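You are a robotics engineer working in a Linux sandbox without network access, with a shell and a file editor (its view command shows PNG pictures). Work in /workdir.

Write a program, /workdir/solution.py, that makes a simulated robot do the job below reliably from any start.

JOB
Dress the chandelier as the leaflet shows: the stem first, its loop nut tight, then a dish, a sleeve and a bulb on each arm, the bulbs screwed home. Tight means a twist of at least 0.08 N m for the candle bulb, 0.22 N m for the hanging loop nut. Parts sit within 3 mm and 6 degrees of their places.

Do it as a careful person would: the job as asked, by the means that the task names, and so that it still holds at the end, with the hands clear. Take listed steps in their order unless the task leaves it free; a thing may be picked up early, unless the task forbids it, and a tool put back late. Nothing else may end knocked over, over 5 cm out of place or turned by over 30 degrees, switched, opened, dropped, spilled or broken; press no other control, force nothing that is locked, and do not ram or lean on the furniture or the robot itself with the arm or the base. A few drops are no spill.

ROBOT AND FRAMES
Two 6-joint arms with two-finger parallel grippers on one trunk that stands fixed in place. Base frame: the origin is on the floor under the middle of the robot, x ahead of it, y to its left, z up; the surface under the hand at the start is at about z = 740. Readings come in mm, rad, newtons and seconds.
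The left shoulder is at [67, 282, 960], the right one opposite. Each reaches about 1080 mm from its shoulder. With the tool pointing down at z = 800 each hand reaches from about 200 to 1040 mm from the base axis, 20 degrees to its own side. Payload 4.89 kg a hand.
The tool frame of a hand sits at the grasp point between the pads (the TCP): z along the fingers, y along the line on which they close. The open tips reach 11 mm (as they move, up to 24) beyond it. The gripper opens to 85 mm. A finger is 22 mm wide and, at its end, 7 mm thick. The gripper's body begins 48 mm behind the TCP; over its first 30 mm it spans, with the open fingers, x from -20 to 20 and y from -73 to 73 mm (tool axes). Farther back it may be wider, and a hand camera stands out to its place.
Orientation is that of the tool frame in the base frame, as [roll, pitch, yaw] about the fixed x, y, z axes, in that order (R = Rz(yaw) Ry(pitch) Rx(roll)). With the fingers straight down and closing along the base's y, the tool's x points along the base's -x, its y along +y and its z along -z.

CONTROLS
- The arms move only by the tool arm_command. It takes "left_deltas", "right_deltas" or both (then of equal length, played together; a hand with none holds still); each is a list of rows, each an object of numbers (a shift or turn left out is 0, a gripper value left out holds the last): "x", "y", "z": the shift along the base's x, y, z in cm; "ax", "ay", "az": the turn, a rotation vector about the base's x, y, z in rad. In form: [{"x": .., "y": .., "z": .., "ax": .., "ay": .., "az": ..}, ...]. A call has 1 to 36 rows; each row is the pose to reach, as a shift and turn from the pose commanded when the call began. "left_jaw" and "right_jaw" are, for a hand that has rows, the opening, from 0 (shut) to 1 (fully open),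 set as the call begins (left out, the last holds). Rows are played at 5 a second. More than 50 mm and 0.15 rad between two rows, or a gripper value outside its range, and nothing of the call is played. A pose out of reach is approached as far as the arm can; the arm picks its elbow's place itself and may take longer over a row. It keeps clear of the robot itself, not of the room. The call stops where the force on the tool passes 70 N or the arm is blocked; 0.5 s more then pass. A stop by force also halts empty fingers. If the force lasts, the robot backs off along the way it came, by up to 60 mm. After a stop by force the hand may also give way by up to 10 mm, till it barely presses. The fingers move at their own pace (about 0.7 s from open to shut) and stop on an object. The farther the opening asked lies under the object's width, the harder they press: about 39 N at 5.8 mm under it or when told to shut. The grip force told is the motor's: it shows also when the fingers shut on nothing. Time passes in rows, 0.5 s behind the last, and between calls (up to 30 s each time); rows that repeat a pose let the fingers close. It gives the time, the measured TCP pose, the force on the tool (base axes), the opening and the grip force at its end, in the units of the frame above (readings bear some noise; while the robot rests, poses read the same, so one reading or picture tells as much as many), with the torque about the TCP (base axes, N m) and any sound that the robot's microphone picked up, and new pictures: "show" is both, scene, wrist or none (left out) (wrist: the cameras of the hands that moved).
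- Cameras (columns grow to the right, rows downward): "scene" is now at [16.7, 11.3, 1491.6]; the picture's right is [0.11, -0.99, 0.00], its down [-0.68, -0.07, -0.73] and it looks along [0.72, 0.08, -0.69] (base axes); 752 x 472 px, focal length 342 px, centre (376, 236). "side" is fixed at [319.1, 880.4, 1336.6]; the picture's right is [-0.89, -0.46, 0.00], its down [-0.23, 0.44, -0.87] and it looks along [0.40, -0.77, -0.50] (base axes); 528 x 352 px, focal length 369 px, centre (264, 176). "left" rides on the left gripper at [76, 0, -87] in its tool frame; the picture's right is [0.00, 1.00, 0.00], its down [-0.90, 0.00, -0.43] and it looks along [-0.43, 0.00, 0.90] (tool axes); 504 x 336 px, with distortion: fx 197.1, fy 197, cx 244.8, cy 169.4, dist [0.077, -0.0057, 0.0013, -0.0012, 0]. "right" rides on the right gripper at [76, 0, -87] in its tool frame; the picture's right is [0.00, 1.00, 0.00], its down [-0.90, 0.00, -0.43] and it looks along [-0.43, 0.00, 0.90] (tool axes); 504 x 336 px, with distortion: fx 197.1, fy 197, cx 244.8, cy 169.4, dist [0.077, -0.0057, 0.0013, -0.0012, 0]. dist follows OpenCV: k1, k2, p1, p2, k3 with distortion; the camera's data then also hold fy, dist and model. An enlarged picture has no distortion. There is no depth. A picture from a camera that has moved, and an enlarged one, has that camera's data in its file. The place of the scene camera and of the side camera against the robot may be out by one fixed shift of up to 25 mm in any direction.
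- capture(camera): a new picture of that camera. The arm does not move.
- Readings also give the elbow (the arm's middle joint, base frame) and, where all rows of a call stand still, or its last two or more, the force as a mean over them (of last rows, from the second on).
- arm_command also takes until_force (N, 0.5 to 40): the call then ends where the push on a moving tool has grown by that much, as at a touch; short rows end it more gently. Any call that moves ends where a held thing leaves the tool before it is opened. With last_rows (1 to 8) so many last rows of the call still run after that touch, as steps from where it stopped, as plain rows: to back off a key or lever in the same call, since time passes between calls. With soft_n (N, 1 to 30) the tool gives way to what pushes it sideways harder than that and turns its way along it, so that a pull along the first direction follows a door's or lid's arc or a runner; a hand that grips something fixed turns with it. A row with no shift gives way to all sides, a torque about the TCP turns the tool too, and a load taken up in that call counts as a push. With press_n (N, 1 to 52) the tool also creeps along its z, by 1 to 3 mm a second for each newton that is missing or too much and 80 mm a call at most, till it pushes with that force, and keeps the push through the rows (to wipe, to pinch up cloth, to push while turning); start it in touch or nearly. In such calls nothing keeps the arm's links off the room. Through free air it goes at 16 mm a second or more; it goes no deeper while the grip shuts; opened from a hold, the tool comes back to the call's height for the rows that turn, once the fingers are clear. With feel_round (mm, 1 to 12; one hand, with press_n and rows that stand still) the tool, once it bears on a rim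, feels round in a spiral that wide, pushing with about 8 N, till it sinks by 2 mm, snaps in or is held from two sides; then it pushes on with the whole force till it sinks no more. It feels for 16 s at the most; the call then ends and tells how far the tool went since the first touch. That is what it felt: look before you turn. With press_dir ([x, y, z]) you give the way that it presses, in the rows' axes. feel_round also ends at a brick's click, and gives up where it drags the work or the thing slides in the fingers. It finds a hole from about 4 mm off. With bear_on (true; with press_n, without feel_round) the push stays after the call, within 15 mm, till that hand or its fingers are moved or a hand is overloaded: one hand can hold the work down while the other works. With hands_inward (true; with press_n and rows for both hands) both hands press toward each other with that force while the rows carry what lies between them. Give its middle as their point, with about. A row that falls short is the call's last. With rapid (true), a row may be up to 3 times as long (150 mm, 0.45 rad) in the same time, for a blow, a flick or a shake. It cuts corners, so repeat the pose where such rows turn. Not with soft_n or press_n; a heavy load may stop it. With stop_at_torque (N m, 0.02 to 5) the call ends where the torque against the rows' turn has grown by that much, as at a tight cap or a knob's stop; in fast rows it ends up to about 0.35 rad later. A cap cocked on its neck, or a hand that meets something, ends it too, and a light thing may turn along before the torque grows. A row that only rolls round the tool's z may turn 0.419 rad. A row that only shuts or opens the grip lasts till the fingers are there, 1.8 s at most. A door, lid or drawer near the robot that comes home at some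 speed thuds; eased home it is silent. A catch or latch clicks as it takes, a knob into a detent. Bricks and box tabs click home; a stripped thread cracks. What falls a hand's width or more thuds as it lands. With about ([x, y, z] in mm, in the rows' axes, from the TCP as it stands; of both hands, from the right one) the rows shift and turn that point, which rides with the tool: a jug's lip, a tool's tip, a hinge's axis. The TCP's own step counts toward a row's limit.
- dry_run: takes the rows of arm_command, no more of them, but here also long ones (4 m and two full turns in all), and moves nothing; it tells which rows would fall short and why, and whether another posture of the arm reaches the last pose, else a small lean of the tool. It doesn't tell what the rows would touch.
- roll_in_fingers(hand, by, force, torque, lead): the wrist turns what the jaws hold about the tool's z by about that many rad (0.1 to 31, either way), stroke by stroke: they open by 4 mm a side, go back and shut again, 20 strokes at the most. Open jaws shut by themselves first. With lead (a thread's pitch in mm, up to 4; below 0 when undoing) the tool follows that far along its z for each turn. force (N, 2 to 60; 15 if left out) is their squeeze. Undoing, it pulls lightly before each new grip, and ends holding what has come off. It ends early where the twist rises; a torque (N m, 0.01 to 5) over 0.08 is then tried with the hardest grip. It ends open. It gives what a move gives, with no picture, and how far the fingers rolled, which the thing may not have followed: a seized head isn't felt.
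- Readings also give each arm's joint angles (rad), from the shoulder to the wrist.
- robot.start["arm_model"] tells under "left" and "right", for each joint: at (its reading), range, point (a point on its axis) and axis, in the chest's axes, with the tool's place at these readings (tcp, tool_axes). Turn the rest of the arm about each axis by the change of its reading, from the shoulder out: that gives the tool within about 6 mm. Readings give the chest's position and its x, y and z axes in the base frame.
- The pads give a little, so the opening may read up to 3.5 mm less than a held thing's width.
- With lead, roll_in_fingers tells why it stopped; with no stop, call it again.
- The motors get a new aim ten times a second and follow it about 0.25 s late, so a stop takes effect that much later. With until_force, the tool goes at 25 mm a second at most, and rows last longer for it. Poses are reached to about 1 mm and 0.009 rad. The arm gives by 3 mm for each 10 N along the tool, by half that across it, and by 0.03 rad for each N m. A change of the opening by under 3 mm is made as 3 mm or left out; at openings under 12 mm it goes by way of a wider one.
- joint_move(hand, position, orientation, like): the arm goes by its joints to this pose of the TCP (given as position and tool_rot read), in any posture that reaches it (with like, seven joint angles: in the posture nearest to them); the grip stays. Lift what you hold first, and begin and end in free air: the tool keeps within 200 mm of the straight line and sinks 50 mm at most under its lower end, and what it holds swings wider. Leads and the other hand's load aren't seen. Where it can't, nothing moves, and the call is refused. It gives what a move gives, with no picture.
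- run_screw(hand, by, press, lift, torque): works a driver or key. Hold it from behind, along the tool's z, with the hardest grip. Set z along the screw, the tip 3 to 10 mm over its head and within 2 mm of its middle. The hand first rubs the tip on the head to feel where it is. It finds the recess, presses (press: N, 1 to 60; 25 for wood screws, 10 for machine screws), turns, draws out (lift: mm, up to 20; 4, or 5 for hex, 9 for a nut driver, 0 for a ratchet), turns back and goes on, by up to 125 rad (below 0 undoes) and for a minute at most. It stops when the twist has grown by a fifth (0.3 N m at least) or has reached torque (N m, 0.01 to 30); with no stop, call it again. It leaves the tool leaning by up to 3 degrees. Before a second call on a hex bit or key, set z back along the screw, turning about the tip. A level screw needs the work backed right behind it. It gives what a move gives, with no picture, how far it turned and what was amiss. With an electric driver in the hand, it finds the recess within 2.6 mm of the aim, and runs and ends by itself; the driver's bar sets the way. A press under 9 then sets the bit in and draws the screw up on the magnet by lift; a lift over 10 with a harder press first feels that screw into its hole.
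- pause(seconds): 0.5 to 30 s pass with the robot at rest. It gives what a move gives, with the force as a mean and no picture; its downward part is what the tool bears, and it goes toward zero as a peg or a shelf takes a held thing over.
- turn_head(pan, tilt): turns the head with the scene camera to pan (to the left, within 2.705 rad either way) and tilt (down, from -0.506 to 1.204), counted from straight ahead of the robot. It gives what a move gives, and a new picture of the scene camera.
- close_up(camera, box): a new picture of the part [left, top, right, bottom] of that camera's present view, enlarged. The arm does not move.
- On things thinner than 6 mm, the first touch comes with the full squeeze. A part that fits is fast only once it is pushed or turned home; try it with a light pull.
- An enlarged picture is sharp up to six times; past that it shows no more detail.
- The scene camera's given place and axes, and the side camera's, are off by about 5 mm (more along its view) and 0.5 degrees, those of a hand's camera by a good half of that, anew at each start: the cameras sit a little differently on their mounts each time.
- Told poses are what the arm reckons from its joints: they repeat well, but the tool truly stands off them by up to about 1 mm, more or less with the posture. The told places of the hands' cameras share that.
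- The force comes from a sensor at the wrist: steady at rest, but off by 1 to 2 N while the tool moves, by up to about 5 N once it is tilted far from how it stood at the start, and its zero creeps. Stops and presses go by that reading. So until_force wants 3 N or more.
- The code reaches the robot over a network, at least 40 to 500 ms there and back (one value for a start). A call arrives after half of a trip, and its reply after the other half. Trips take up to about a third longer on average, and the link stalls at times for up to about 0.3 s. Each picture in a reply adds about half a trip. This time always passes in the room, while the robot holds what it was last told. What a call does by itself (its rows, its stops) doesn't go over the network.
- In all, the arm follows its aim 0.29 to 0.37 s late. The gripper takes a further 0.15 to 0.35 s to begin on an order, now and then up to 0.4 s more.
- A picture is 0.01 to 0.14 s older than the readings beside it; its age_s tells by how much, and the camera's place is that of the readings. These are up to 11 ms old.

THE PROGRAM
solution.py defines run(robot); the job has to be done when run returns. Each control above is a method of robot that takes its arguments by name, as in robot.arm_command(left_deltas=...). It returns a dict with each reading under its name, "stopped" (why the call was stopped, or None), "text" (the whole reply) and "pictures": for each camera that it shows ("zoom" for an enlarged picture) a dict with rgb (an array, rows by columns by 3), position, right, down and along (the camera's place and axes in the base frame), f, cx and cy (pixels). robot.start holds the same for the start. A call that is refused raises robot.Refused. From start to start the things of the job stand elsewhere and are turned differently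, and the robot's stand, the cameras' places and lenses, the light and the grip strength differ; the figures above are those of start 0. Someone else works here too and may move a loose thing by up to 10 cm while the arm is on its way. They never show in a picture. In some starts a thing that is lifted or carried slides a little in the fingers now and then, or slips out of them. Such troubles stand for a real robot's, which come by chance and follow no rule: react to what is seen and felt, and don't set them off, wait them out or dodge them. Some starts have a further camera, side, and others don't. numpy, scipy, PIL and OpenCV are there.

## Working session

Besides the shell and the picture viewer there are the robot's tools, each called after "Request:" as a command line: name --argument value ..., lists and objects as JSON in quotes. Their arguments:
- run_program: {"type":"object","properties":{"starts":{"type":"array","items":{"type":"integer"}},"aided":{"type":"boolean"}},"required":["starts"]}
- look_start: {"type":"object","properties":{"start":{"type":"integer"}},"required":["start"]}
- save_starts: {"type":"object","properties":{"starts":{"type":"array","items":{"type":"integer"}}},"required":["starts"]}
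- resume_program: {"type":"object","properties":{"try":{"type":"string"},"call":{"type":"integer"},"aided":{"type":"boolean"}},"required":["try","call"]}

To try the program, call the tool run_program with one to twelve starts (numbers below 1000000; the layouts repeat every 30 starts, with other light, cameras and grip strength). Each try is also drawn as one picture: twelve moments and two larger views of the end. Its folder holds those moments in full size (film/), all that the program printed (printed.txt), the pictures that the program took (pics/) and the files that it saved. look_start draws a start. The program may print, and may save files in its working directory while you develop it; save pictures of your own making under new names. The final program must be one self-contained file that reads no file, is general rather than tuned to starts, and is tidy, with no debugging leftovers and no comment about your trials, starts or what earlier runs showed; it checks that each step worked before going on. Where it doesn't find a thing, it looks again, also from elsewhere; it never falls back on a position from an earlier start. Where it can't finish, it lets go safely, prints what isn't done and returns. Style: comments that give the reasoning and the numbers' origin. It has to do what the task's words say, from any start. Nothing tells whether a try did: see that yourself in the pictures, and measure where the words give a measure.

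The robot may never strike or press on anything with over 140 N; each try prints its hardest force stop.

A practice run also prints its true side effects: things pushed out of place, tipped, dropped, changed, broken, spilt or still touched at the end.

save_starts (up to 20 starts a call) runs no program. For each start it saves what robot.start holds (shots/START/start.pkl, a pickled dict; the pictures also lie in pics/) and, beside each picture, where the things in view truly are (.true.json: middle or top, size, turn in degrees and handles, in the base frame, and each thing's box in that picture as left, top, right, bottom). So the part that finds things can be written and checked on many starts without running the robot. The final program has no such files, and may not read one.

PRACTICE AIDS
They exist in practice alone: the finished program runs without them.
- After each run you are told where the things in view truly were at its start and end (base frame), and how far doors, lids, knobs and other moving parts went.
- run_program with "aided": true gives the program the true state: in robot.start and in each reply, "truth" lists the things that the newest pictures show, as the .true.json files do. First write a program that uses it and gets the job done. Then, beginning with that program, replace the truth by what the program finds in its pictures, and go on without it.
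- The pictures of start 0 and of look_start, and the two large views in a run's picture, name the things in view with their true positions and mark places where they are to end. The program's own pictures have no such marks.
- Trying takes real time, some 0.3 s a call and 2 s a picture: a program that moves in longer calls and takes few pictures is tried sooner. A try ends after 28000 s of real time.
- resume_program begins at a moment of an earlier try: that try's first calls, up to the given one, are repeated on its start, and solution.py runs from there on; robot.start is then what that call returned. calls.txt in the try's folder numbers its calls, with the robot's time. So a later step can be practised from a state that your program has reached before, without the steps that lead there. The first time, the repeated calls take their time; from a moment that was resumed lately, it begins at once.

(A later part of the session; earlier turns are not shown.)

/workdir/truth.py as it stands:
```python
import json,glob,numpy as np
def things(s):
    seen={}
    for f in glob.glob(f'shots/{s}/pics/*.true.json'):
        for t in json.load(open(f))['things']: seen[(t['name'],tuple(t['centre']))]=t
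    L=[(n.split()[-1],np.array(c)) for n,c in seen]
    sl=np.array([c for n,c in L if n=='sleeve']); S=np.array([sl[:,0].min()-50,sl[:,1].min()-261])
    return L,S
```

```bash
cd /workdir && cat src/c_bench.py; cat src/devlog.py src/main.py src/flip.py src/drop.py
```

```text
# ---------------------------------------------------------------------------
# What is known of the bench, and the looks that keep it up to date.
# ---------------------------------------------------------------------------

PARTS = {'collar': 1, 'vase': 1, 'bead': 1, 'crown': 1, 'nut': 1, 'dish': 5, 'sleeve': 5, 'bulb': 5}
# Where a hand (here the left one) looks from. At the first it is also out of the other's way.
LOOKOUTS = [(640, 400, 1060, -10, 30), (680, 170, 1080, -25, 30), (800, 420, 1040, -20, 40), (600, 300, 1000, -75, 35),
            (640, 520, 1060, -15, 40)]


class Bench:
    def __init__(self, robot):
        self.hands = [Hand(robot, 'left'), Hand(robot, 'right')]
        self.frame = None
        self.loose, self.fitted, self.racks = [], [], {}
        self.places = []  # where parts stood at first, which makes them safe places to set one down
        self.fallen = set()  # the kinds of which one may be lying

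    def posts(self, but=None, near=None, coloured=False):
        """Cylinders round all that is known, or only round what could be taken for a loose part."""
        if not self.frame:
            return np.zeros((0, 5))
        things = [self.frame.rod(), *map(self.frame.socket, range(5)), *self.fitted]
        if not coloured:
            things += [thing for thing in self.loose if not but or np.linalg.norm(thing.middle - but.middle) > 12]
        posts = self.frame.posts() + [post for thing in things for post in thing.posts()]
        if not coloured:
            posts += self.frame.surroundings()
            posts += [post for kind, seats in self.racks.items() for post in slab(seats, 25, TABLE + RACK_TOP[kind])]
        posts = np.array(posts)
        return posts if near is None else posts[np.linalg.norm(posts[:, :2] - near[:2], axis=1) > 3]

    def lookout(self, hand, number=0):
        return np.array(LOOKOUTS[number], float) * [1, hand.side, 1, hand.side, 1]

    def go(self, hand, goal, opening=None, **options):
        """Move through free air; the other hand first goes to wait on its own side."""
        other = self.hands[hand is self.hands[0]]
        if np.linalg.norm(other.pose - self.lookout(other)) > 10:
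            other.move(*other.route(self.lookout(other), self.posts(), other.opening))
        way = hand.route(goal, self.posts(), max(hand.opening, opening or 0))
        stopped = hand.move(*way, opening=opening, **options)
        if not stopped and 4 < np.linalg.norm(hand.position - goal[:3]) < 40:
            log('SHORT', goal, hand.position)
            stopped = hand.move(goal, step=15)
        if stopped or np.linalg.norm(hand.position - goal[:3]) > 4:
            log('SHORT', goal, way, hand.position, hand.read('joint angles'))
            raise Trouble(f'the {hand.name} hand did not get to its place: {stopped}')

    def survey(self, hand, number):
        self.go(hand, self.lookout(hand, number), FULL_OPENING)
        return hand.look(shifted(hand.pose, TABLE - hand.pose[2], 150)[:3], 1.4)

    def find_frame(self):
        """Look from one place after another till the ball shows with sockets round it."""
        views = []
        for number, hand in itertools.product(range(len(LOOKOUTS)), self.hands):
            views.append(self.survey(hand, number))
            if len(views) < 3:
                continue
            best = 1.5, None  # three sockets' worth
            for view in views[-3:]:
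                for ball in view.search(Thing('ball', np.r_[view.eye[:2], TABLE + BALL_FOOT]), 500, 4.0)[:3]:
                    for yaw in np.arange(-36, 36, 1.5):
                        frame = Frame(np.r_[ball.foot[:2], TABLE], yaw)
                        score = sum(view.match(frame.socket(arm))[0][0] for arm in range(5))
                        best = max(best, (score, frame), key=lambda option: option[0])
            if best[1]:
                self.frame = best[1]
                return views
        raise Trouble('the chandelier frame was not found')

    def calibrate(self, views):
        """Sockets seen from several sides give the frame's place and how each camera sits on its hand."""
        def misses(values):
            frame, mounts = Frame(np.r_[values[:2], TABLE], values[2]), values[3:].reshape(2, 6)
            # A camera sits a few mm and a third of a degree off; a sighting is good to about half a millimetre.
            errors = list((mounts / [4, 4, 6, 0.005, 0.005, 0.005]).ravel())
            for index, view, arm, pixel in sightings:
                view.correct(mounts[index])
                top = frame.socket(arm).at(HEIGHT['socket'])
                errors += list((view.project(top) - pixel) * view.depth(top) / view.focal / 0.5)
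            return errors

        values = np.r_[self.frame.base[:2], self.frame.yaw, np.zeros(12)]
        for reach in (10, 2):
            sightings = []
            for (index, view), arm in itertools.product(views, range(5)):
                socket = view.fit(self.frame.socket(arm), reach)
                if socket.score > 0.5 and view.match(socket)[1][0] > 0.7:
                    sightings.append((index, view, arm, view.project(socket.at(HEIGHT['socket']))))
            if min(sum(sighting[0] == index for sighting in sightings) for index in (0, 1)) < 6:
                raise Trouble('too few sockets were seen to measure the frame')
            result = optimize.least_squares(misses, values, x_scale='jac', loss='soft_l1')
            values = result.x
            self.frame = Frame(np.r_[values[:2], TABLE], values[2])
        for hand, mount in zip(self.hands, values[3:].reshape(2, 6)):
            hand.mount = mount
        log('calib', self.frame.base, self.frame.yaw, [hand.mount * [1, 1, 1, 57, 57, 57] for hand in self.hands], len(sightings), 'rms', np.std(result.fun[12:]) * .5)

    def circle_frame(self):
        views = []
        for (index, hand), azimuth in itertools.product(enumerate(self.hands), (36, 68, 100)):
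            self.go(hand, shifted(np.r_[self.frame.rod().at(HEIGHT['rod']), -hand.side * azimuth, 35], 55, -70), FULL_OPENING)
            views.append((index, hand.look(self.frame.rod().foot, 1.33)))
        return views

    def measure(self):
        views = self.find_frame()
        self.calibrate(self.circle_frame())
        for view, hand in zip(views, itertools.cycle(self.hands)):
            view.correct(hand.mount)
            self.note(view, view.eye, 500)
        self.places = [thing.foot.copy() for thing in self.loose if thing.kind not in RACK_FOOT]
        log('parts', self.loose)

    def unseen(self, kind):
        return PARTS[kind] - sum(thing.kind == kind for thing in self.loose + self.fitted)

    def sightings(self, view, middle, reach):
        """The parts that this view shows within reach of a point; of several readings of one patch, the best."""
        view.hide(np.array([(x, y, z, radius + 2) for x, y, radius, bottom, top in self.posts(coloured=True)
                            for z in np.linspace(bottom, top, int((top - bottom) / 8) + 1)]))
        kinds = [kind for kind, count in PARTS.items() if count > sum(thing.kind == kind for thing in self.fitted)]
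        readings = [thing for kind in kinds for guess in resting(kind, middle, kind in self.fallen)
                    for thing in view.search(guess, reach, 3.0) if self.borne(thing, guess.lowest > TABLE + 2)]
        for thing in readings:  # of so many ways to lie one may fit by chance, so a new one has to fit better
            if not thing.upright and not any(thing.like(other) for other in self.loose):
                thing.score *= 0.85
        found = []
        for thing in sorted(readings, key=lambda thing: -thing.score):
            if thing.score > 0.4 and not any(view.overlap(thing, other) for other in found):
                found.append(thing)
        return found

    def borne(self, thing, raised):
        """Whether there is a rack under a part that is read as raised, and none under one that is read as on the bench."""
        if thing.kind not in self.racks:
            return True
        within = cv2.pointPolygonTest(board(self.racks[thing.kind], 25), tuple(thing.middle[:2].tolist()), True)
        return within > -8 if raised else within < 8

    def note(self, view, middle, reach):
        """Bring the list of loose parts up to date with this view. Returns those that it has shown anew."""
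        found = self.sightings(view, middle, reach)
        for thing in self.loose:
            if np.abs(thing.middle - middle)[:2].max() < reach - 10:
                score, seen = np.ravel(view.match(thing))
                # What this view shows well is judged by it alone.
                thing.score *= 1.0 if seen < 0.85 else 0.5 * (score > 0.15)
        known, self.loose = self.loose + found, []
        for thing in sorted(known, key=lambda thing: -thing.score):
            apart = all(np.linalg.norm((thing.middle - other.middle)[:2]) > 0.8 * (RADIUS[thing.kind] + RADIUS[other.kind])
                        for other in self.loose)
            if thing.score > 0 and self.unseen(thing.kind) and apart:
                self.loose.append(thing)
        for kind, foot in RACK_FOOT.items():
            seats = [thing.foot for thing in self.loose
                     if thing.kind == kind and thing.upright and thing.foot[2] > TABLE + foot - 3]
            if len(seats) >= max(3, len(self.racks.get(kind, ()))) and kind not in self.fallen:
                self.racks[kind] = seats
        return [thing for thing in found if thing in self.loose]

    def inspect(self, place):
        """Look down on a place from as close as is safe."""
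        hands = sorted(self.hands, key=lambda hand: -hand.side * (place - self.frame.base)[1])
        for hand, height, back, azimuth in itertools.product(hands, (190, 250, 310), (10, 80, 150), (20, 60, -15)):
            pose = shifted(np.r_[place[:2], TABLE + height, -hand.side * azimuth, 35], 0, -back)
            if hand.room(pose[None, None], self.posts(), FULL_OPENING, spare=20)[0] > 25:
                self.go(hand, pose, FULL_OPENING)
                view = hand.look(np.r_[place[:2], TABLE], 1.1)
                found = self.note(view, place, 220)
                log('inspect', view.number, found)
                return

    def upside_down(self, thing):
        """From above a flat part looks much the same either way up; from aslant its hole shows off its rim's middle."""
        hands = sorted(self.hands, key=lambda hand: -hand.side * (thing.foot - self.frame.base)[1])
        posts = self.posts(but=thing)
        for hand, (up, back), azimuth in itertools.product(hands, ((70, 110), (130, 140)), (20, 60, -15, 100, 140, 300)):
            pose = shifted(np.r_[thing.middle, -hand.side * azimuth, 50], up, -back)
            sight = np.linspace(thing.middle + 10 * UP, pose[:3] + tool_axes(pose) @ CAMERA, 20)
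            if (hand.room(pose[None, None], self.posts(), FULL_OPENING, spare=20)[0] > 20
                    and gaps(np.c_[sight, np.full(20, 12)][None], posts)[0] > 0):
                self.go(hand, pose, FULL_OPENING)
                view = hand.look(thing.middle, 3.0)
                right, wrong = (view.fit(way, 4, lift=0.5).score for way in (thing, thing.flipped()))
                log('way up', view.number, thing, pose[3:], right, wrong)
                return wrong > right + 0.03
        return False

    def seek(self, kind, place=None):
        """Look for a part that is not where it was, first round that place and then over the whole bench."""
        self.fallen.add(kind)
        if place is not None:
            self.inspect(place)
        for number, hand in itertools.product(range(len(LOOKOUTS)), self.hands):
            if not self.unseen(kind):
                break
            view = self.survey(hand, number)
            found = self.note(view, view.eye, 500)
            log('seek', view.number, [thing for thing in found if thing.kind == kind])


import pickle, time, os, copy
np.set_printoptions(precision=1, suppress=True, linewidth=250)
DATA=[]; ROBOT=[]; TRUTH={}
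def fmt(a):
    if isinstance(a,Thing): return '%s%s s%.2f%s%s'%(a.kind,a.foot,a.score,'' if a.axis[2]>.9999 else ' brg%d slope%d'%(bearing(a.axis),np.degrees(np.arcsin(np.clip(a.axis[2],-1,1)))),' ring%d,%d'%(bearing(a.ring),np.degrees(np.arcsin(np.clip(a.ring[2],-1,1)))) if a.kind=='nut' else '')
    if isinstance(a,(float,np.floating)): return '%.2f'%a
    if isinstance(a,(list,tuple)): return '['+', '.join(map(fmt,a))+']'
    return str(a)
NOW=[0]
def log(*a): print('%d'%NOW[0],*map(fmt,a))
class Spy:
    def __init__(s,r): s.r=r; s.start=r.start; s.Refused=r.Refused; s.n=0
    def __getattr__(s,name):
        def f(**k):
            out=getattr(s.r,name)(**k); s.n+=1; s.last=out; NOW[0]=out.get('t',NOW[0])
            for key in ('sound','sounds','heard'):
                if out.get(key): log('SOUND',out[key])
            return out
        return f
def _look(self,point,zoom):
    out=self.robot.close_up(camera=self.name,box=self.box(point,zoom)); p=out['pictures']['zoom']
    v=View(p,self.position,self.axes,self.opening,self.mount)
    q=dict(p); q['rgb']=cv2.imencode('.png',p['rgb'])[1]
    import inspect
    d=dict(tag=inspect.stack()[1].function,hand=self.name,pics=[q],pose=np.r_[self.position,self.pose[3:]],axes=self.axes,opening=self.opening,mount=self.mount.copy(),truth=out.get('truth'),t=NOW[0],call=self.robot.n,load=_td(self.load))
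    v.number=len(DATA); DATA.append(0); v.truth=out.get('truth')
    with open('views.pkl','ab') as f: pickle.dump(d,f)
    return v
Hand.look=_look
import base64
def _td(t): return None if t is None else dict(t.__dict__)
def checkpoint(b,tag):
    r=b.hands[0].robot
    start={k:v for k,v in r.start.items() if k not in ('pictures','truth')}
    start['pictures']={k:{**{q:p[q] for q in ('cx','cy','f')},'shape':p['rgb'].shape if 'rgb' in p else p['shape']} for k,p in r.start['pictures'].items()}
    s=dict(start=start,n=r.n,frame=b.frame.__dict__,loose=list(map(_td,b.loose)),fitted=list(map(_td,b.fitted)),racks=b.racks,places=b.places,fallen=b.fallen,hands=[dict(mount=h.mount,aim=h.aim,load=_td(h.load),reading={k:v for k,v in h.reading.items() if k not in('pictures','truth')}) for h in b.hands])
    pickle.dump(s,open('ck_%s.pkl'%tag,'wb')); log('== CK',tag,r.n)
def _th(t):
    t=dict(t)
    if 'loop' in t: t['ring']=heading(float(t.pop('loop')))
    return Thing(**t)
def restore(robot,text):
    s=pickle.loads(base64.b64decode(text)); robot=Spy(robot); robot.start=s['start']; robot.n=s['n']
    for p in robot.start['pictures'].values(): p['rgb']=np.zeros(p['shape'],'u1')
    b=Job(robot); b.frame=Frame(**s['frame']); b.loose=[_th(t) for t in s['loose']]; b.fitted=[_th(t) for t in s['fitted']]; b.racks=s['racks']; b.places=s.get('places',[]); b.fallen=s.get('fallen',set())
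    for h,d in zip(b.hands,s['hands']): h.mount,h.aim,h.reading=d['mount'],d['aim'],d['reading']; h.load=d['load'] and Thing(**d['load'])
    return b
def run(robot):
    Job(Spy(robot)).work()
def run(robot):
    job=Job(Spy(robot)); job.attempt(job.measure)
    for kind in ('collar','crown','dish'):
        def flip():
            for _ in range(3):
                thing=min((t for t in job.loose if t.kind==kind),key=lambda t:t.foot[0])
                job.upside_down(thing); tilts=[]; old=job.set_down
                job.set_down=lambda p:(tilts.append(p.grip[4]-job.pick.grip[4]),old(p))[1]
                job.turn_over(thing); job.set_down=old
                if tilts and abs(tilts[0])>90: return log('FLIPPED',kind)
        try: job.attempt(flip)
        except Trouble as t: log('FAILED',kind,t)
    for i in (0,3,5,6,7,8,9):
        kind,arm=STEPS[i]; checkpoint(job,'%02d'%i)
        if i==3:
            try: job.attempt(job.take,kind,job.frame.rod()); job.recover()
            except Trouble as t: log('FAILED',kind,t)
            continue
        try: job.attempt(job.step,kind,arm)
        except Trouble as t: log('FAILED',kind,t)
    print('.'*2200)
def run(robot):
    rng=np.random.default_rng(int(robot.start['pictures']['scene']['rgb'].sum())%100000)
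    job=Job(Spy(robot)); old=job.grasp; todo=[0]
    def grasp(pick):
        ok=old(pick)
        if ok and todo[0]:
            todo[0]-=1; hand=pick.hand
            hand.move(hand.pose+[*rng.uniform(-4,4,2),-12,0,rng.choice([-1,1])*rng.uniform(2,9)])
            hand.play([hand.pose]*4,opening=min(85,2*RADIUS[pick.thing.kind]+12)); hand.play([hand.pose],opening=0)
            log('DROPPED',pick.thing); job.check_load(hand)
        return ok
    job.grasp=grasp; job.screw=lambda thing: None
    job.attempt(job.measure)
    for i,(kind,arm) in enumerate(STEPS):
        checkpoint(job,'%02d'%i); todo[0]=int(kind=='nut' or kind in('sleeve','bulb') and arm in (1,2))
        try: job.attempt(job.step,kind,arm)
        except Trouble as t: log('FAILED',kind,t)
    print('.'*1500)
```

```bash
cd /workdir && sed -n 1,250p src/d_job.py
```

```text
# ---------------------------------------------------------------------------
# The job.
# ---------------------------------------------------------------------------

# The leaflet's order. The far arm (number 0) comes first, while nothing stands in the way to it.
STEPS = ([(kind, None) for kind in ('collar', 'vase', 'bead', 'crown', 'nut')]
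         + list(itertools.product(('dish', 'sleeve', 'bulb'), (0, 1, 4, 2, 3))))
# Where each part's foot ends, over the bench. The stem's parts stack up from the ball.
SEAT = {'collar': 80, 'vase': 95, 'bead': 150, 'crown': 185, 'nut': 200, 'dish': 80, 'sleeve': 84, 'bulb': 129.5}
HOVER = 75.0  # the hand and what it holds travel over the tallest loose part


@dataclass(frozen=True)
class Thread:
    pitch: float
    travel: float  # from where the part rests on its thread to where it binds
    grip: float  # the TCP's height over the part's foot while it is turned
    torque: float  # N m; well over what is asked, since the sensor is only good to about 0.05


# A bulb is turned by its belly, the nut by the flat sides of its ring, with the fingertips just over its body.
THREADS = {'nut': Thread(1.5, 5.8, 50.0, 0.36), 'bulb': Thread(2.8, 8.2, 54.0, 0.25)}
TURNING_OPENING = 46.0  # lets the jaws swing back round a bulb or the ring with 6 mm to spare


@dataclass
class Pick:
    merit: float = -99.0  # the least gap in mm, up to 12, less a little for what is awkward
    hand: Hand = None
    thing: Thing = None
    grip: np.ndarray = None
    hover: np.ndarray = None


def best_of(picks):
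    return max(picks, key=lambda pick: pick.merit)


def gripped(thing, position, axes):
    """The part in the tool's frame once the jaws have shut on it, which centres and squares it between them."""
    load, height = load_of(thing, position, axes), GRIP_HEIGHT[thing.kind]
    axis = unit(load.axis * [1, 0, 1])
    return replace(load, foot=load.at(height) * [1, 0, 1] - height * axis, axis=axis)


def beside(entry, share=1.0):
    """Back from the pose in which a part enters its place, so far that the camera sees the two apart."""
    return shifted(entry, 16, -share * (52 + 2 * max(entry[4] - 45, 0)))


class Job(Bench):
    def __init__(self, robot):
        super().__init__(robot)
        self.pick = None  # how the part in hand was taken

    # -- choosing how to take a part and how to bring it

    def bringing(self, hand, load, target):
        """The azimuth from which a held part is best lowered onto the rod or a socket, and the room that it leaves."""
        kind, top = load.kind, target.at(HEIGHT[target.kind])
        lowest = top[2] - self.depth(kind, target)
        heights = np.r_[np.linspace(lowest, top[2], 5), top[2] + 20]
        ways = np.stack([carrying(load, np.r_[top[:2], height], hand.azimuths) for height in heights], 1)
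        ways = np.concatenate([ways, [[beside(entry, share) for share in (0.5, 1.0)] for entry in ways[:, 4]]], 1)
        room = hand.room(ways, self.posts(), 2 * RADIUS[kind] + 12)
        others = hand.room(ways, self.posts(near=top), 2 * RADIUS[kind] + 12)
        # Of the azimuths that leave enough room, one in the midst of others that do, and with the wrist not wound up.
        merit = np.where(room > 0, np.minimum(np.minimum(others, room + 8), 12) - 3 * (np.abs(hand.azimuths) > 150), -99)
        best = np.argmax(merit + ndimage.uniform_filter1d(np.clip(others, 0, 25), 5) / 8 - 0.01 * np.abs(hand.azimuths))
        return hand.azimuths[best], merit[best]

    def gap(self, pick, spare=8.0):
        """The least room on the way down to a grip and on the way up with the part."""
        hand, thing, width = pick.hand, pick.thing, 2 * RADIUS[pick.thing.kind]
        way, posts = between([pick.grip, pick.hover], 10)[None], self.posts(but=thing)
        gap = min(12, hand.room(way, posts, width + 14, spare=spare)[0],
                  hand.room(way, np.array(thing.posts()), width + 14, spare=spare)[0] + 8)
        if thing.kind in RACK_FOOT and thing.upright:
            return gap
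        load = gripped(thing, pick.grip[:3], tool_axes(pick.grip))
        return min(gap, hand.room(way[:, 1:], posts, width, load, spare)[0] + 2)

    def taking(self, hand, thing, tilt, any_way=False):
        """The best grip at this tilt. Under an arm of the frame the hand comes and goes on a slant."""
        azimuths = hand.azimuths
        askew = np.zeros(len(azimuths))
        if not thing.upright:
            # The jaws close across it, with its top on the camera's side; from 20 degrees off they still square it.
            along = np.cos(np.radians(azimuths - bearing(thing.axis)))
            askew = np.degrees(np.arccos(np.abs(along) if any_way else along))
            azimuths, askew = azimuths[askew < 20], askew[askew < 20]
        elif thing.kind == 'nut':  # its ring is wider than its body, so the ring must lie along the pads
            azimuths = azimuths[np.abs(heading(azimuths) @ thing.ring) > 0.8]
            askew = askew[:len(azimuths)]
        grips = np.array([grip_pose(thing, azimuth, tilt) for azimuth in azimuths])
        room = hand.room(grips[:, None], self.posts(but=thing), 2 * RADIUS[thing.kind] + 14)
        slants = [(0, 0)]
        if not (thing.kind in RACK_FOOT and thing.upright):
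            slants += [(-30, 0), (30, 0), (-60, 0), (0, 25), (0, -25), (-40, 25), (-40, -25)]
        best = Pick()
        order = np.argsort(0.01 * np.abs(azimuths) + 0.4 * askew - np.minimum(room, 15))[:8]
        for index, (ahead, aside) in itertools.product(order, slants):
            grip, cost = grips[index], 0.03 * np.hypot(ahead, aside) + 0.4 * max(askew[index] - 2.5, 0)
            if min(room[index], 12) - cost > best.merit:
                hover = shifted(grip, HOVER, ahead) + np.r_[aside * heading(grip[3] + 90), 0, 0]
                pick = Pick(0.0, hand, thing, grip, hover)
                best = best_of([best, replace(pick, merit=self.gap(pick) - cost)])
        return best

    def plan(self, thing, target):
        """The best grip with which a part can be both taken and put on. A lying one is tipped upright on the way."""
        ends = [thing] + [thing.flipped()] * (thing.kind in LIKE_ENDS and not thing.upright)
        best = Pick()
        for hand, end, tilt in itertools.product(self.hands, ends, (35, 40, 30, 45, 25, 50) if thing.upright else range(45, 76, 5)):
            # At 35 to 40 degrees the camera looks straight down through the held part; the nearer hand comes first.
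            cost = 0.15 * abs(tilt - 37) + 2 * (hand.side * (thing.foot - self.frame.base)[1] < 0)
            if 12 - cost > best.merit:
                pick = self.taking(hand, end, tilt - np.degrees(np.arctan2(np.hypot(*end.axis[:2]), end.axis[2])))
                if pick.merit - cost > best.merit:
                    cost += 2 * (abs(pick.grip[3]) > 150)  # the hand would have to turn round and back
                    room = self.bringing(hand, gripped(end, pick.grip[:3], tool_axes(pick.grip)), target)[1]
                    best = best_of([best, replace(pick, merit=min(pick.merit, room) - cost)])
        return best

    # -- taking

    def take(self, kind, target):
        """Get a part of this kind into a hand, held so that it can be put on the target."""
        for count in range(6):
            if not any(thing.kind == kind for thing in self.loose):
                self.seek(kind)
            elif not count and not any(thing.kind == kind and thing.upright for thing in self.loose):
                self.inspect(next(thing.middle for thing in self.loose if thing.kind == kind))  # it may have rolled on
            things = [thing for thing in self.loose if thing.kind == kind]
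            if not things:
                raise Trouble(f'no {kind} was found')
            pick = Pick()
            for thing in sorted(things, key=lambda thing: (not thing.upright, thing.foot[0])):
                if pick.merit < 7:
                    pick = best_of([pick, self.plan(thing, target)])
            if pick.merit < -3:
                self.move_out(things, lambda thing: self.plan(thing, target))
            elif kind in FLAT and kind in self.fallen and self.upside_down(pick.thing):
                self.turn_over(pick.thing)
            elif self.grasp(pick):
                return pick.hand
        raise Trouble(f'the {kind} could not be taken')

    def grasp(self, pick):
        """Carry out a pick, unless a last look from right above it calls for a new plan."""
        hand, thing, kind = pick.hand, pick.thing, pick.thing.kind
        log('plan', thing, hand.name, pick.grip[3:], (pick.hover - pick.grip)[:2], pick.merit)
        self.go(hand, pick.hover, 2 * RADIUS[kind] + 14)
        for other in filter(thing.like, self.loose):
            other.score = 0.0  # it has to show anew
        view = hand.look(thing.at(GRIP_HEIGHT[kind]), 1.5)
        found = [other for other in self.note(view, thing.middle, 140) if other.kind == kind]
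        seen = next(filter(thing.like, found), None)
        if not seen:
            log('not there', view.number, [other for other in self.loose if other.kind == kind])
            if self.unseen(kind) and all(np.linalg.norm(other.middle - thing.middle) > 30 for other in found):
                self.seek(kind, thing.middle)
            return False
        thing = seen if seen.axis @ thing.axis > 0 else seen.flipped()
        grip = grip_pose(thing, *pick.grip[3:])
        pick = replace(pick, thing=thing, grip=grip, hover=grip + pick.hover - pick.grip)
        ring = kind != 'nut' or not thing.upright or abs(heading(pick.grip[3]) @ seen.ring) > 0.68
        if not ring or self.gap(pick, spare=2.0) < min(pick.merit - 3, 2):
            log('anew', view.number, seen, ring, self.gap(pick, spare=2.0))
            return False
        # The force reading wanders while the hand moves; what is really in the way stops it a second time.
        # A lying part may be propped on the edge of a rack, so there the tips may well touch down early.
        early = pick.grip[2] + (3 if thing.upright else 9)
        if all(hand.move(pick.grip, step=step, until_force=10) and hand.position[2] > early for step in (5, 3)):
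            log('met', hand.position - pick.grip[:3], hand.read('wrist_force'), hand.reading['stopped'])
            hand.move(pick.hover, step=15)
            self.fallen.add(kind)
            raise Trouble(f'the fingers met something on their way down to the {kind}')
        hand.play([hand.pose], opening=0)
        log('shut', view.number, seen, hand.position - pick.grip[:3], 'w', hand.opening, hand.read('grip_force'))
        self.loose.remove(seen)
        self.pick, hand.load = pick, gripped(pick.thing, hand.position, hand.axes)
        if hand.has_load():
            hand.move(pick.hover, step=15)
        else:
            hand.move(pick.hover, step=15, opening=2 * RADIUS[kind] + 14, wait=4)
        self.check_load(hand)
        return True

    def check_load(self, hand):
        if not hand.has_load():
            raise Trouble(f'the {hand.load.kind} is not in the fingers')

    def ways_back(self, pick, tilt, drop=0.0):
        """The ways to let go of a picked part in the open, at this tilt and this far over the bench."""
        hand, load = pick.hand, gripped(pick.thing, pick.grip[:3], tool_axes(pick.grip))
        places = sorted(self.places, key=lambda place: np.linalg.norm(place - pick.thing.middle))
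        for place, azimuth in itertools.product(places, hand.azimuths[::4]):
            pose = np.r_[place[:2], TABLE, azimuth, tilt]
            pose[2] += TABLE + drop - carried(load, pose[:3], tool_axes(pose)).underside()
            back = Pick(0.0, hand, carried(load, pose[:3], tool_axes(pose)), pose, shifted(pose, HOVER))
            if self.gap(back, spare=10) > 4:
                yield back

    def move_out(self, things, planner):
        """Take a part in any way and set it down in the open, turned so that the planner finds a good grip on it."""
        picks = [self.taking(hand, thing, tilt, any_way=True)
                 for thing, tilt, hand in itertools.product(things, (15, 0, 30, -15, 45, -30, 55), self.hands)
                 if not (thing.kind == 'bulb' and thing.upright)]
        log('move out', things, [pick.merit for pick in picks])
        for pick in sorted((pick for pick in picks if pick.merit > -3), key=lambda pick: -pick.merit)[:5]:
            for back in self.ways_back(pick, pick.grip[4]):
                if planner(back.thing).merit > 2:
                    return self.grasp(pick) and self.set_down(back)
        self.loose = [thing for thing in self.loose if thing not in things]  # perhaps it was misread
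        self.seek(things[0].kind, things[0].middle)
        raise Trouble(f'the fingers cannot get at the {things[0].kind}')

    def turn_over(self, thing):
        """Tip a flat part by 115 degrees, all that the bench allows, and let go: from 110 on it falls on its other face."""
        def planner(thing):
            return best_of(self.taking(hand, thing, 60) for hand in self.hands)

        pick = planner(thing)
        back = next(self.ways_back(pick, pick.grip[4] - 115, drop=9), None) if pick.merit > 0 else None
        log('turn over', pick.merit, pick.grip, back and back.grip)
        if not back:
            self.move_out([thing], planner)
        elif self.grasp(pick):
            self.set_down(back)

    def set_down(self, pick):
        """A pick in reverse."""
        hand = pick.hand
        self.go(hand, pick.hover)
        hand.move(pick.grip, step=4, until_force=6)
        thing = hand.held()
        log('set down', thing, hand.position - pick.grip[:3])
        self.release(hand, pick.hover)
        self.seek(thing.kind, thing.middle)

    def release(self, hand, away):
        hand.move(away, step=25, opening=2 * RADIUS[hand.load.kind] + 12, wait=5)
        hand.load = None

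    # -- putting on

    @staticmethod
```

```bash
cd /workdir && sed -n 251,480p src/d_job.py
```

```text
    def depth(kind, target):
        """How far under the target's top a part's foot is let go."""
        # A threaded part rests on its thread. The rod would meet the camera before the collar is down.
        short = THREADS[kind].travel if kind in THREADS else 8.0 * (kind == 'collar')
        return target.at(HEIGHT[target.kind])[2] - TABLE - SEAT[kind] - short

    def line_up(self, hand, target):
        """The pose that puts the part's foot on the target's top.

        Both are measured in one picture, so that the camera's and the arm's errors cancel.
        """
        kind, top = hand.load.kind, target.at(HEIGHT[target.kind])
        azimuth, room = self.bringing(hand, hand.load, target)
        if room < -6:
            raise Trouble(f'the {kind} cannot be put on as it is held')
        self.go(hand, beside(carrying(hand.load, top, azimuth)[0]))
        self.check_load(hand)
        guess, jaws = hand.held(), hand.axes[:, 1]
        pivot = guess.at(GRIP_HEIGHT[kind])
        view = hand.look((pivot + top) / 2, 1.6 if kind == 'bulb' else 2.2)  # a bulb stands close to the camera
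        # The part may have slid down between the pads, and one that lay may lean about their line. From above either
        # shows only faintly, so it has to show clearly to count.
        swings = (0,) if self.pick.thing.upright else (0, -10, 10)
        fits = []
        for slide, swing, reach in itertools.product((0, 6, 12), swings, (2.5, 8)):
            moved = guess.turned(swing * jaws, pivot)
            fitted = view.fit(replace(moved, foot=moved.foot - slide * UP), reach, lift=3, lean=2, between=jaws)
            fits.append((fitted.score - 0.08 * (slide > 0) - 0.12 * (swing != 0), fitted))
        held = max(fits, key=lambda fit: fit[0])[1]
        mark = Thing('tip', top - HEIGHT['tip'] * UP) if target.kind == 'rod' else target
        if kind == 'bulb':  # its socket is hidden in the sleeve
            mark = Thing('sleeve', np.r_[top[:2], TABLE + SEAT['sleeve']])
        seen = view.fit(mark, 2.5)
        log('beside', view.number, 'az', azimuth, room, 'held', held.foot - guess.foot, np.degrees(held.axis[:2]), held.score, fits[0][0], 'target', (seen.foot - mark.foot)[:2], seen.score, 'w', hand.opening)
        if held.score > 0.4:
            hand.holds(held)
        if seen.score > 0.4:
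            top = top + seen.foot - mark.foot
        return carrying(hand.load, top, azimuth)[0]

    def lower(self, hand, entry, depth):
        """Lower the part till it bears on something or is by the depth under the entry pose. Returns how far it got."""
        kind = hand.load.kind
        goal, sunk, felt = shifted(entry, -depth - 6 * (kind != 'collar')), -99.0, False
        hand.move(shifted(entry, 16), step=25)
        while hand.has_load():
            stopped = hand.move(goal, step=2.5 if kind in THREADS else 5, until_force=6, settle=0)
            before, sunk = sunk, entry[2] - hand.position[2]
            log('down', sunk, 'of', depth, (hand.position - entry[:3])[:2], hand.read('wrist_force'), 'w', hand.opening, (stopped or '')[-40:])
            if not stopped or sunk > depth - 3.5:
                break
            if sunk < before + 1.5:  # the force reading wanders, so only a second stop at one height is a real one
                if felt or sunk > 4:
                    break
                felt = True
                hand.play([hand.pose] * 2, press_n=8, feel_round=3, press_dir=[0, 0, -1])
                log('feel', entry[2] - hand.position[2], (hand.position - entry[:3])[:2], hand.read('wrist_force'), hand.reading['stopped'], hand.reading['text'][:300])
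                goal[:2] = hand.position[:2]
        return entry[2] - hand.position[2]

    def put_on(self, kind, target):
        hand, depth = self.take(kind, target), self.depth(kind, target)
        for _ in range(3):
            sunk = self.lower(hand, self.line_up(hand, target), depth)
            seated = hand.has_load() and -3.5 < sunk - depth < 5
            if seated or not hand.has_load():  # one that slips out over its place may well drop onto it
                break
            hand.move(shifted(hand.pose, sunk + 16), step=10)
        else:
            raise Trouble(f'the {kind} does not go on')
        height = SEAT[kind] + (THREADS[kind].travel if kind in THREADS else 0)
        thing = Thing(kind, np.r_[target.foot[:2], TABLE + height], ring=hand.held().ring)
        self.release(hand, shifted(hand.pose, sunk + 25 + 20 * (kind in THREADS)))
        self.fitted.append(thing)
        # Brass shows poorly on brass, so a part that was felt to go all the way down needs less proof.
        self.confirm(hand, thing, 0.2 if seated and kind not in THREADS else 0.42)
        return thing

    def confirm(self, hand, thing, enough):
        """See that a part is in its place, if need be from a second point of view."""
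        pose = hand.pose
        for again in (False, True):
            if again:
                self.go(hand, shifted(pose, 30, -50))
            view = hand.look(thing.middle, 2.8)
            seen = view.fit(thing, 3, lift=4)
            log('after', view.number, seen.foot - thing.foot, seen.score, view.filled(seen))
            if seen.score > enough and view.filled(seen) > 0.3:
                thing.ring = seen.ring
                return self.go(hand, pose) if again else None
        self.fitted.remove(thing)
        self.seek(thing.kind, thing.foot)
        raise Trouble(f'the {thing.kind} is not in its place')

    # -- screwing

    @staticmethod
    def turning(thing, azimuth, tilt):
        return np.r_[thing.at(THREADS[thing.kind].grip), azimuth, tilt]

    def best_arc(self, thing):
        """The hand and the tilt that can sweep farthest round the part, with the sweep's first and last azimuth."""
        options = [(0.0, None)]
        for hand, tilt in itertools.product(self.hands, (0, 10, 20, 30, 35, 40, 45, 50)):
            poses = np.array([self.turning(thing, azimuth, tilt) for azimuth in hand.azimuths])
            ways = np.stack([poses, poses - [0, 0, thing.foot[2] - TABLE - SEAT[thing.kind], 0, 0]], 1)
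            # An upright hand turns by its last joint alone; a leaning one by the whole arm, which runs rough when stretched.
            runs, count = ndimage.label(hand.room(ways, self.posts(near=thing.foot), TURNING_OPENING, spare=12 if tilt else 3) > 8)
            if count:
                azimuths = hand.azimuths[runs == 1 + np.argmax(np.bincount(runs)[1:])]
                options.append((np.ptp(azimuths) / (3 if tilt else 1) - tilt / 15, (hand, tilt, azimuths.max(), azimuths.min())))
        arc = max(options, key=lambda option: option[0])[1]
        if not arc:
            raise Trouble(f'there is no room to turn the {thing.kind}')
        return arc

    def sweep(self, hand, thing, tilt, end, step, wait=0, **options):
        """Turn the hand clockwise to this azimuth, sinking with the thread. Returns why it stopped, or None."""
        start, rise = hand.pose[3], thing.foot[2] - TABLE - SEAT[thing.kind]
        turns = np.linspace(0, start - end, max(int(np.ceil((start - end) / step - 0.01)), 1) + 1)
        sinks = np.minimum(THREADS[thing.kind].pitch * turns / 360, rise)
        rows = [shifted(self.turning(thing, start - turn, tilt), -sink) for turn, sink in zip(turns, sinks)]
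        stopped = hand.play(rows[:1] * wait + rows[1:] + rows[-1:], **options)
        turned = start - hand.pose[3]
        thing.foot = thing.foot - np.interp(turned, turns, sinks) * UP
        thing.ring = heading(bearing(thing.ring) - turned)
        return stopped

    def tighten(self, hand, thing, tilt, last):
        """Turn on in small steps till the twist is there. What of it goes as the jaws open is free of the sensor's bias."""
        torque = THREADS[thing.kind].torque
        hand.play([hand.pose] * 4, opening=TURNING_OPENING)
        zero = hand.twist()
        hand.play([hand.pose], opening=0)
        curve = []
        for count in range(30):
            if hand.pose[3] < last - 2 or self.sweep(hand, thing, tilt, hand.pose[3] - 1.5, 1.5):
                break
            twist = hand.twist() - zero
            curve.append(round(100 * twist))
            if twist > torque or count >= 4 and twist < 0.05:
                break
        held = hand.twist()
        hand.play([hand.pose] * 4, opening=TURNING_OPENING)
        log('tighten', curve, 'released', 100 * (held - hand.twist()))
        return held - hand.twist() > 0.8 * torque

    def screw(self, thing):
        hand, tilt, first, last = self.best_arc(thing)
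        log('arc', hand.name, tilt, first, last)
        # Rows may turn by 8.6 degrees, or by 24 if they only roll the tool.
        rest, fast = min(first, last, key=abs), 7.5 if tilt else 23.0
        hover = shifted(self.turning(thing, rest, max(tilt, 20)), 45)
        self.go(hand, hover, TURNING_OPENING + 10)
        self.confirm(hand, thing, 0.3)
        hand.move(self.turning(thing, rest, tilt), step=15)
        # The turn still to go; the last 60 degrees are gone slowly, since a stop takes effect 0.3 s late.
        to_go, tight = 360 * (thing.foot[2] - TABLE - SEAT[thing.kind]) / THREADS[thing.kind].pitch, False
        for _ in range(70):
            start, to_flat = first, (first - bearing(thing.ring) + 10) % 180 - 10
            if thing.kind == 'nut' and to_flat < first - last - 20:
                start -= max(to_flat, 0)
                thing.ring = heading(start)
            hand.move(self.turning(thing, start, tilt), turn=fast, opening=TURNING_OPENING, wait=4)
            stopped = self.sweep(hand, thing, tilt, np.clip(start - to_go + 60, last, start), fast, wait=5, opening=0, stop_at_torque=0.5)
            if not stopped and hand.pose[3] > last + 3:
                stopped = self.sweep(hand, thing, tilt, last, 1.5, stop_at_torque=0.1)
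            gripping = 3 < hand.opening < 2 * RADIUS['bulb'] + 4
            log('stroke', start, hand.pose[3], round(to_go - start + hand.pose[3]), 'w', hand.opening, hand.read('wrist_force'), 100 * hand.twist(), (stopped or '')[:70])
            tight = bool(stopped) and self.tighten(hand, thing, tilt, last)
            to_go -= start - hand.pose[3]
            if tight or not gripping or to_go < -720:
                break
        hand.move(self.turning(thing, rest, tilt), turn=fast, opening=TURNING_OPENING, wait=4)
        hand.move(hover, step=15)
        log('screwed', tight, to_go)
        if not tight or to_go > 270:
            raise Trouble(f'the {thing.kind} binds before it is home' if tight else f'the {thing.kind} does not get tight')

    # -- the whole

    def step(self, kind, arm):
        target = self.frame.rod() if arm is None else self.frame.socket(arm)
        there = [thing for thing in self.fitted if thing.kind == kind and np.allclose(thing.foot[:2], target.foot[:2])]
        thing = there[0] if there else self.put_on(kind, target)
        if kind in THREADS:
            self.screw(thing)

    def recover(self):
        """Leave the hands empty: put back what is still held, and look for what has been lost."""
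        for hand in self.hands:
            if hand.load and hand.has_load():
                self.set_down(self.pick)
            elif hand.load:
                kind, hand.load = hand.load.kind, None
                self.seek(kind, hand.position)

    def attempt(self, action, *arguments):
        for left in reversed(range(6)):
            try:
                self.recover()
                return action(*arguments)
            except Trouble as trouble:
                log('TROUBLE', trouble, [(hand.pose, hand.opening, hand.reading['stopped']) for hand in self.hands if hand.load])
                if not left:
                    raise

    def leave(self):
        for hand in self.hands:
            self.go(hand, self.lookout(hand))

    def work(self):
        steps = list(STEPS)
        try:
            self.attempt(self.measure)
            while steps:
                checkpoint(self, '%02d' % (len(STEPS) - len(steps)))
                self.attempt(self.step, *steps[0])
                del steps[0]
            print('The chandelier is dressed.')
        except Trouble as trouble:
            names = [kind if arm is None else f'{kind} on arm {arm}' for kind, arm in steps]
            print(f'Stopped, since {trouble}. Not done: {", ".join(names)}.')
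        try:
            self.attempt(self.leave)
        except Trouble as trouble:
            print(f'The hands are not back at rest, since {trouble}.')
```

```bash
cd /workdir && cat lab.py; sed -n 1,30p t13.py; cat mock.py; ls -la runs/020_start6 runs/020_start2 | head -40; python3 -m pyflakes --version; python3 -m pycodestyle --version
```

```text
import pickle,sys
exec(''.join(open('/workdir/src/'+f).read() for f in ('a_model.py','b_vision.py','c_bench.py','d_job.py')))
from mont import mont
np.set_printoptions(precision=2, suppress=True, linewidth=200)
def mkview(d,i=0,mount=np.zeros(6)):
    p=dict(d['pics'][i]); p['rgb']=cv2.imdecode(p['rgb'],1)
    if 'dist' in p:
        K=np.array([[p['f'],0,p['cx']-.5],[0,p['fy'],p['cy']-.5],[0,0,1]]); K2=K.copy(); K2[1,1]=p['f']
        p['rgb']=cv2.undistort(p['rgb'],K,np.array(p['dist']),None,K2)
    v=View(p,d['pose'][:3],d['axes'],d['opening'],d.get('mount',mount)); v.rgb=p['rgb']; return v
def draw(v,things,s=2,crop=None,label=True):
    im=cv2.resize(v.rgb[:,:,::-1],None,fx=s,fy=s,interpolation=cv2.INTER_CUBIC)
    for t in things:
        P,N,F=outline(t,v.eye)
        for (u,w),f in zip((v.project(P)+.5)*s-.5,F):
            if abs(u)<1e4 and abs(w)<1e4: cv2.circle(im,(int(u*16),int(w*16)),20,(0,255,0) if f else (0,0,255),-1,cv2.LINE_AA,4)
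        if label:
            u,w=np.clip(v.project(t.foot)*s,-1e4,1e4); cv2.putText(im,'%s %.2f'%(t.kind,t.score),(int(u)+10,int(w)+10),0,.5,(0,255,255),1)
    return im
import glob
def views(run):
    f=open(glob.glob('/workdir/runs/%s/views.pkl'%run)[0],'rb'); out=[]
    while True:
        try: out.append(pickle.load(f))
        except EOFError: return out
def log(*a): print(*a)
from lab import *
def crop(v,p,r=45,size=250,things=()):
    c=v.project(np.array(p,float)); k=r*v.focal/v.depth(np.array(p,float)); s=size/(2*k)
    im=cv2.warpAffine(v.rgb[:,:,::-1].copy(),np.array([[s,0,size/2-s*c[0]],[0,s,size/2-s*c[1]]]),(size,size),flags=cv2.INTER_CUBIC)
    for t in things:
        P,N,F=outline(t,v.eye)
        for (u,w),f in zip((v.project(P)-c)*s+size/2,F): cv2.circle(im,(int(u),int(w)),1,(0,255,0) if f else (0,0,255),-1)
    return im
def sheet(ims,n=5):
    ims=ims+[0*ims[0]]*(-len(ims)%n)
    cv2.imwrite('/workdir/v/a.png',np.vstack([np.hstack(ims[i:i+n]) for i in range(0,len(ims),n)]))
if __name__=='__main__':
    ims=[]
    for run,ids,p in (('017_start5',(36,37,38,41,46,47,55,56),(792,-290,752)),('017_start10',(37,38,43),(760,-391,752)),('017_start10',(55,56),(878,-152,752)),('017_start10',(28,26),(776,-119,747)),('014_start25',(22,28,29),(760,-390,752))):
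        V=views(run)
        for i in ids:
            if run=='017_start10' and i==26: p=(713,-119,747)
            im=crop(mkview(V[i]),p); cv2.putText(im,'%s %d'%(run[-2:],i),(4,14),0,.5,(255,255,255),1); ims.append(im)
    sheet(ims)
"""Kinematic smoke test of solution.py: python3 mock.py [-v] starts..."""
import sys,pickle,time,os,traceback,numpy as np
from scipy.spatial.transform import Rotation as Rot
from truth import things
os.makedirs('/tmp/mock',exist_ok=True)
verbose='-v' in sys.argv
def one(s):
    G={'__name__':'sol'}; import types; m=types.ModuleType('sol'); sys.modules['sol']=m; G=m.__dict__
    exec(compile(open('/workdir/solution.py').read(),'solution.py','exec'),G)
    Thing=G['Thing']; L,S=things(s); base=np.r_[S,740.]
    world=[Thing(k,np.r_[c[:2],740+G['RACK_FOOT'].get(k,0)]) for k,c in L if k!='bulb']+[Thing('bulb',base+[x,y,3.5]) for x,y in((50,-261),(50,-325),(50,-389),(110,-293),(110,-357))]
    rng=np.random.default_rng(s)
    for _ in range(999):
        p=base+[rng.uniform(-200,-20),rng.uniform(-450,-150),0]
        if all(np.linalg.norm((p-t.foot)[:2])>85 for t in world): break
    world.append(Thing('nut',p,ring=G['heading'](rng.uniform(0,180))))
    class R:
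        class Refused(Exception): pass
        def __init__(r):
            r.start=pickle.load(open(f'/workdir/shots/{s}/start.pkl','rb')); r.s={k:v for k,v in r.start.items() if k!='pictures'}; r.held={}; r.calls=0; r.pics=0; r.turn={}
        def arm_command(r,**k):
            r.calls+=1; r.s=dict(r.s); r.s['stopped']=None; r.s['text']=''; r.s['t']+=.7
            for h in('left','right'):
                rows=k.get(h+'_deltas')
                if not rows: continue
                assert 1<=len(rows)<=36
                p=np.array(r.s[h+'_position'],float); A=Rot.from_euler('xyz',r.s[h+'_tool_rot']); r.s['t']+=.2*len(rows)
                if h+'_jaw' in k:
                    w=85*k[h+'_jaw']; near=[t for t in world if np.linalg.norm((t.foot-p)[:2])<20 and -5<p[2]-t.foot[2]<62]
                    near.sort(key=lambda t:abs(p[2]-t.foot[2]-G['GRIP_HEIGHT'][t.kind]-8))
                    if near and w<2*G['RADIUS'][near[0].kind]-1: w=6.6 if near[0].kind=='nut' and p[2]-near[0].foot[2]>45 else 2*G['RADIUS'][near[0].kind]; r.held[h]=near[0]
                    else: r.held.pop(h,None); r.s[h+'_ft_torque']=[0,0,0]
                    r.s[h+'_gripper_width']=w
                lp,la=np.zeros(3),Rot.identity(); t=r.held.get(h)
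                for row in rows:
                    d=10*np.array([row.get(c,0) for c in 'xyz']); a=Rot.from_rotvec([row.get(c,0) for c in('ax','ay','az')])
                    rv=(a*la.inv()).as_rotvec(); n=np.linalg.norm(rv); roll=n>0 and abs(rv@(a*A).as_matrix()[:,2])/n>.9999
                    assert np.linalg.norm(d-lp)<=50*(3 if k.get('rapid') else 1) and n<=(.45 if k.get('rapid') else .419 if roll else .15),(d-lp,n)
                    if t:
                        foot=p+d+(a*la.inv()).apply(t.foot-p-lp); seat=740+G['SEAT'][t.kind]
                        on=min(np.linalg.norm((foot-base)[:2]),abs(np.linalg.norm((foot-base)[:2])-125))<3
                        floor=seat+({'nut':5.5,'bulb':8}.get(t.kind,0) if r.turn.get(id(t),0)<100 else 0)
                        if on and 'until_force' in k and foot[2]<floor-2.6 and foot[2]>floor-30: r.s['stopped']='touch'; break
                        if on and t.kind in('nut','bulb') and seat-6<foot[2]<seat+12:
                            r.turn[id(t)]=r.turn.get(id(t),0)-np.degrees(rv[2])
                            if r.turn[id(t)]>(1400 if t.kind=='nut' else 1070):
                                r.s[h+'_ft_torque']=[0,0,.5]
                                if 'stop_at_torque' in k: r.s['stopped']='torque'
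                        t.foot=foot; t.axis=(a*la.inv()).apply(t.axis); t.ring=(a*la.inv()).apply(t.ring)
                    lp,la=d,a
                    if "-y" in sys.argv and h=="left":
                        M=(a*A).as_matrix(); az=G["bearing"](M[:,1])+90; pose=np.r_[p+d,az,np.degrees(np.arctan2(M[:,2]@G["heading"](az),-M[2,2]))]; pl,no,mi,fi=JOB[0].hands[0].wrist(pose[None]); ys=max([(mi-o*fi+s_*no)[0] for o,s_ in ((0,0),(100,130))],key=lambda q:q[1]); worst["y"]=max(worst.get("y",(0,)),(ys[1],tuple(ys.round()),tuple(pose.round())))
                    if '-c' in sys.argv:
                        M=(a*A).as_matrix(); az=G['bearing'](M[:,1])+90; pose=np.r_[p+d,az,np.degrees(np.arctan2(M[:,2]@G['heading'](az),-M[2,2]))]
                        fr=G['Frame'](base,0.); hand=JOB[0].hands[h=='right']; w=r.s[h+'_gripper_width']
                        others=[o for o in world if o is not t and np.linalg.norm((o.foot-p-d)[:2])>16]+[o for o in [fr.rod()]+[fr.socket(i) for i in range(5)] if np.linalg.norm((o.foot-p-d)[:2])>16]
                        posts=np.array(fr.posts()+fr.surroundings()+[q for o in others for q in o.posts()])
                        gap=hand.clearance(pose[None],posts,w)[0]
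                        if t:
                            far=np.array([q for o in others if np.linalg.norm((o.foot-t.foot)[:2])>8 for q in o.posts()])
                            gap=min(gap,G['gaps'](t.balls()[None],far)[0]+3)
                        key=len(JOB[0].fitted)
                        if gap<worst.get(key,(float(os.environ.get("GAP",5)),))[0]: worst[key]=(gap,h,pose.round(),sys._getframe(4).f_code.co_name,sys._getframe(5).f_code.co_name)
                    if r.s['stopped']: break
                r.s[h+'_position']=list(p+lp); r.s[h+'_tool_rot']=list((la*A).as_euler('xyz'))
            return r.s
        def pause(r,seconds): r.s=dict(r.s); r.s['t']+=seconds; return r.s
    robot=R(); JOB=[]; worst={}
    init=G['Job'].__init__
    def ini(self,r): init(self,r); JOB.append(self)
    G['Job'].__init__=ini
    class V:
        number=0
        def __init__(v,hand): v.eye=hand.position+hand.axes@G['CAMERA']; robot.pics+=1; v.held=robot.held.get(hand.name)
        def correct(v,m): pass
        def hide(v,b): pass
        def overlap(v,a,b): return np.linalg.norm(a.middle-b.middle)<10
        def filled(v,t): return 1.
        def match(v,t,*a): return np.array([[.8 if t.kind in('socket','ball') or any(o.kind==t.kind and np.linalg.norm(o.foot-t.foot)<12 for o in world) else 0],[1.]])
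        def fit(v,t,*a,**k): return G['replace'](t,score=.8,foot=t.foot.copy())
        def search(v,t,reach,step,*a):
            return [G['replace'](o,score=.8,foot=o.foot.copy()) for o in world if o.kind==t.kind and np.abs(o.foot-t.foot)[:2].max()<reach and abs(o.foot[2]-t.foot[2])<5 and t.upright]
    G['Hand'].look=lambda self,p,z: V(self)
    B=G['Bench']
    def ff(self):
        views=[self.survey(h,0) for h in self.hands]+[self.survey(self.hands[0],1)]; self.frame=G['Frame'](base.copy(),0.); return views
    B.find_frame=ff; B.calibrate=lambda self,views: None
    G['checkpoint']=lambda *a: None
    lines=[]; old=G.get('log')
    if not verbose: G['log']=lambda *a: (print(s,*map(G['fmt'],a)) if a[0] in('TROUBLE','SHORT','arc','anew','move out','not there') and (a[0]!='arc' or '-a' in sys.argv) else None)
    t0=time.process_time()
    try: G['run'](robot)
    except Exception: traceback.print_exc()
    for k,v in worst.items(): print('   ',s,k,'%.1f'%v[0],*v[1:])
    print(s,'sim %.0f s, cpu %.0f s, calls %d, pics %d, on frame %d'%(robot.s['t'],time.process_time()-t0,robot.calls,robot.pics,sum(t.foot[2]>810 for t in world)))
for s in sys.argv[1:]:
    if s[0]!='-': one(int(s))
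runs/020_start2:
total 5152
drwxr-xr-x  4 agent agent    4096 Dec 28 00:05 .
drwxr-xr-x 59 agent agent    4096 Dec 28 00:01 ..
-rw-r--r--  1 agent agent     906 Jan  1  1970 calls.txt
drwxr-xr-x  2 agent agent    4096 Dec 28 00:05 film
-rw-r--r--  1 agent agent 1806127 Jan  1  1970 film.png
drwxr-xr-x  2 agent agent    4096 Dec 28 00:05 pics
-rw-r--r--  1 agent agent    2102 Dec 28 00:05 printed.txt
-rw-r--r--  1 agent agent   82690 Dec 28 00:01 solution.py
-rw-r--r--  1 agent agent 3357690 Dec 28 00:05 views.pkl

runs/020_start6:
total 573548
drwxr-xr-x  4 agent agent      4096 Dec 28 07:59 .
drwxr-xr-x 59 agent agent      4096 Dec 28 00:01 ..
-rw-r--r--  1 agent agent    157291 Jan  1  1970 calls.txt
-rw-r--r--  1 agent agent     12772 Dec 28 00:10 ck_00.pkl
-rw-r--r--  1 agent agent     12742 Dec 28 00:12 ck_03.pkl
-rw-r--r--  1 agent agent     12759 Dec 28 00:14 ck_05.pkl
-rw-r--r--  1 agent agent     12763 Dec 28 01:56 ck_06.pkl
-rw-r--r--  1 agent agent     12760 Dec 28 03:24 ck_07.pkl
-rw-r--r--  1 agent agent     12767 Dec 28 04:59 ck_08.pkl
-rw-r--r--  1 agent agent     12769 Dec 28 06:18 ck_09.pkl
drwxr-xr-x  2 agent agent      4096 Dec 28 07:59 film
-rw-r--r--  1 agent agent   1796320 Jan  1  1970 film.png
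drwxr-xr-x  2 agent agent    155648 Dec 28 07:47 pics
-rw-r--r--  1 agent agent    237226 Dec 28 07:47 printed.txt
-rw-r--r--  1 agent agent     82690 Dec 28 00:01 solution.py
-rw-r--r--  1 agent agent 584732939 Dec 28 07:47 views.pkl
python3.13: No module named pyflakes
python3.13: No module named pycodestyle
```

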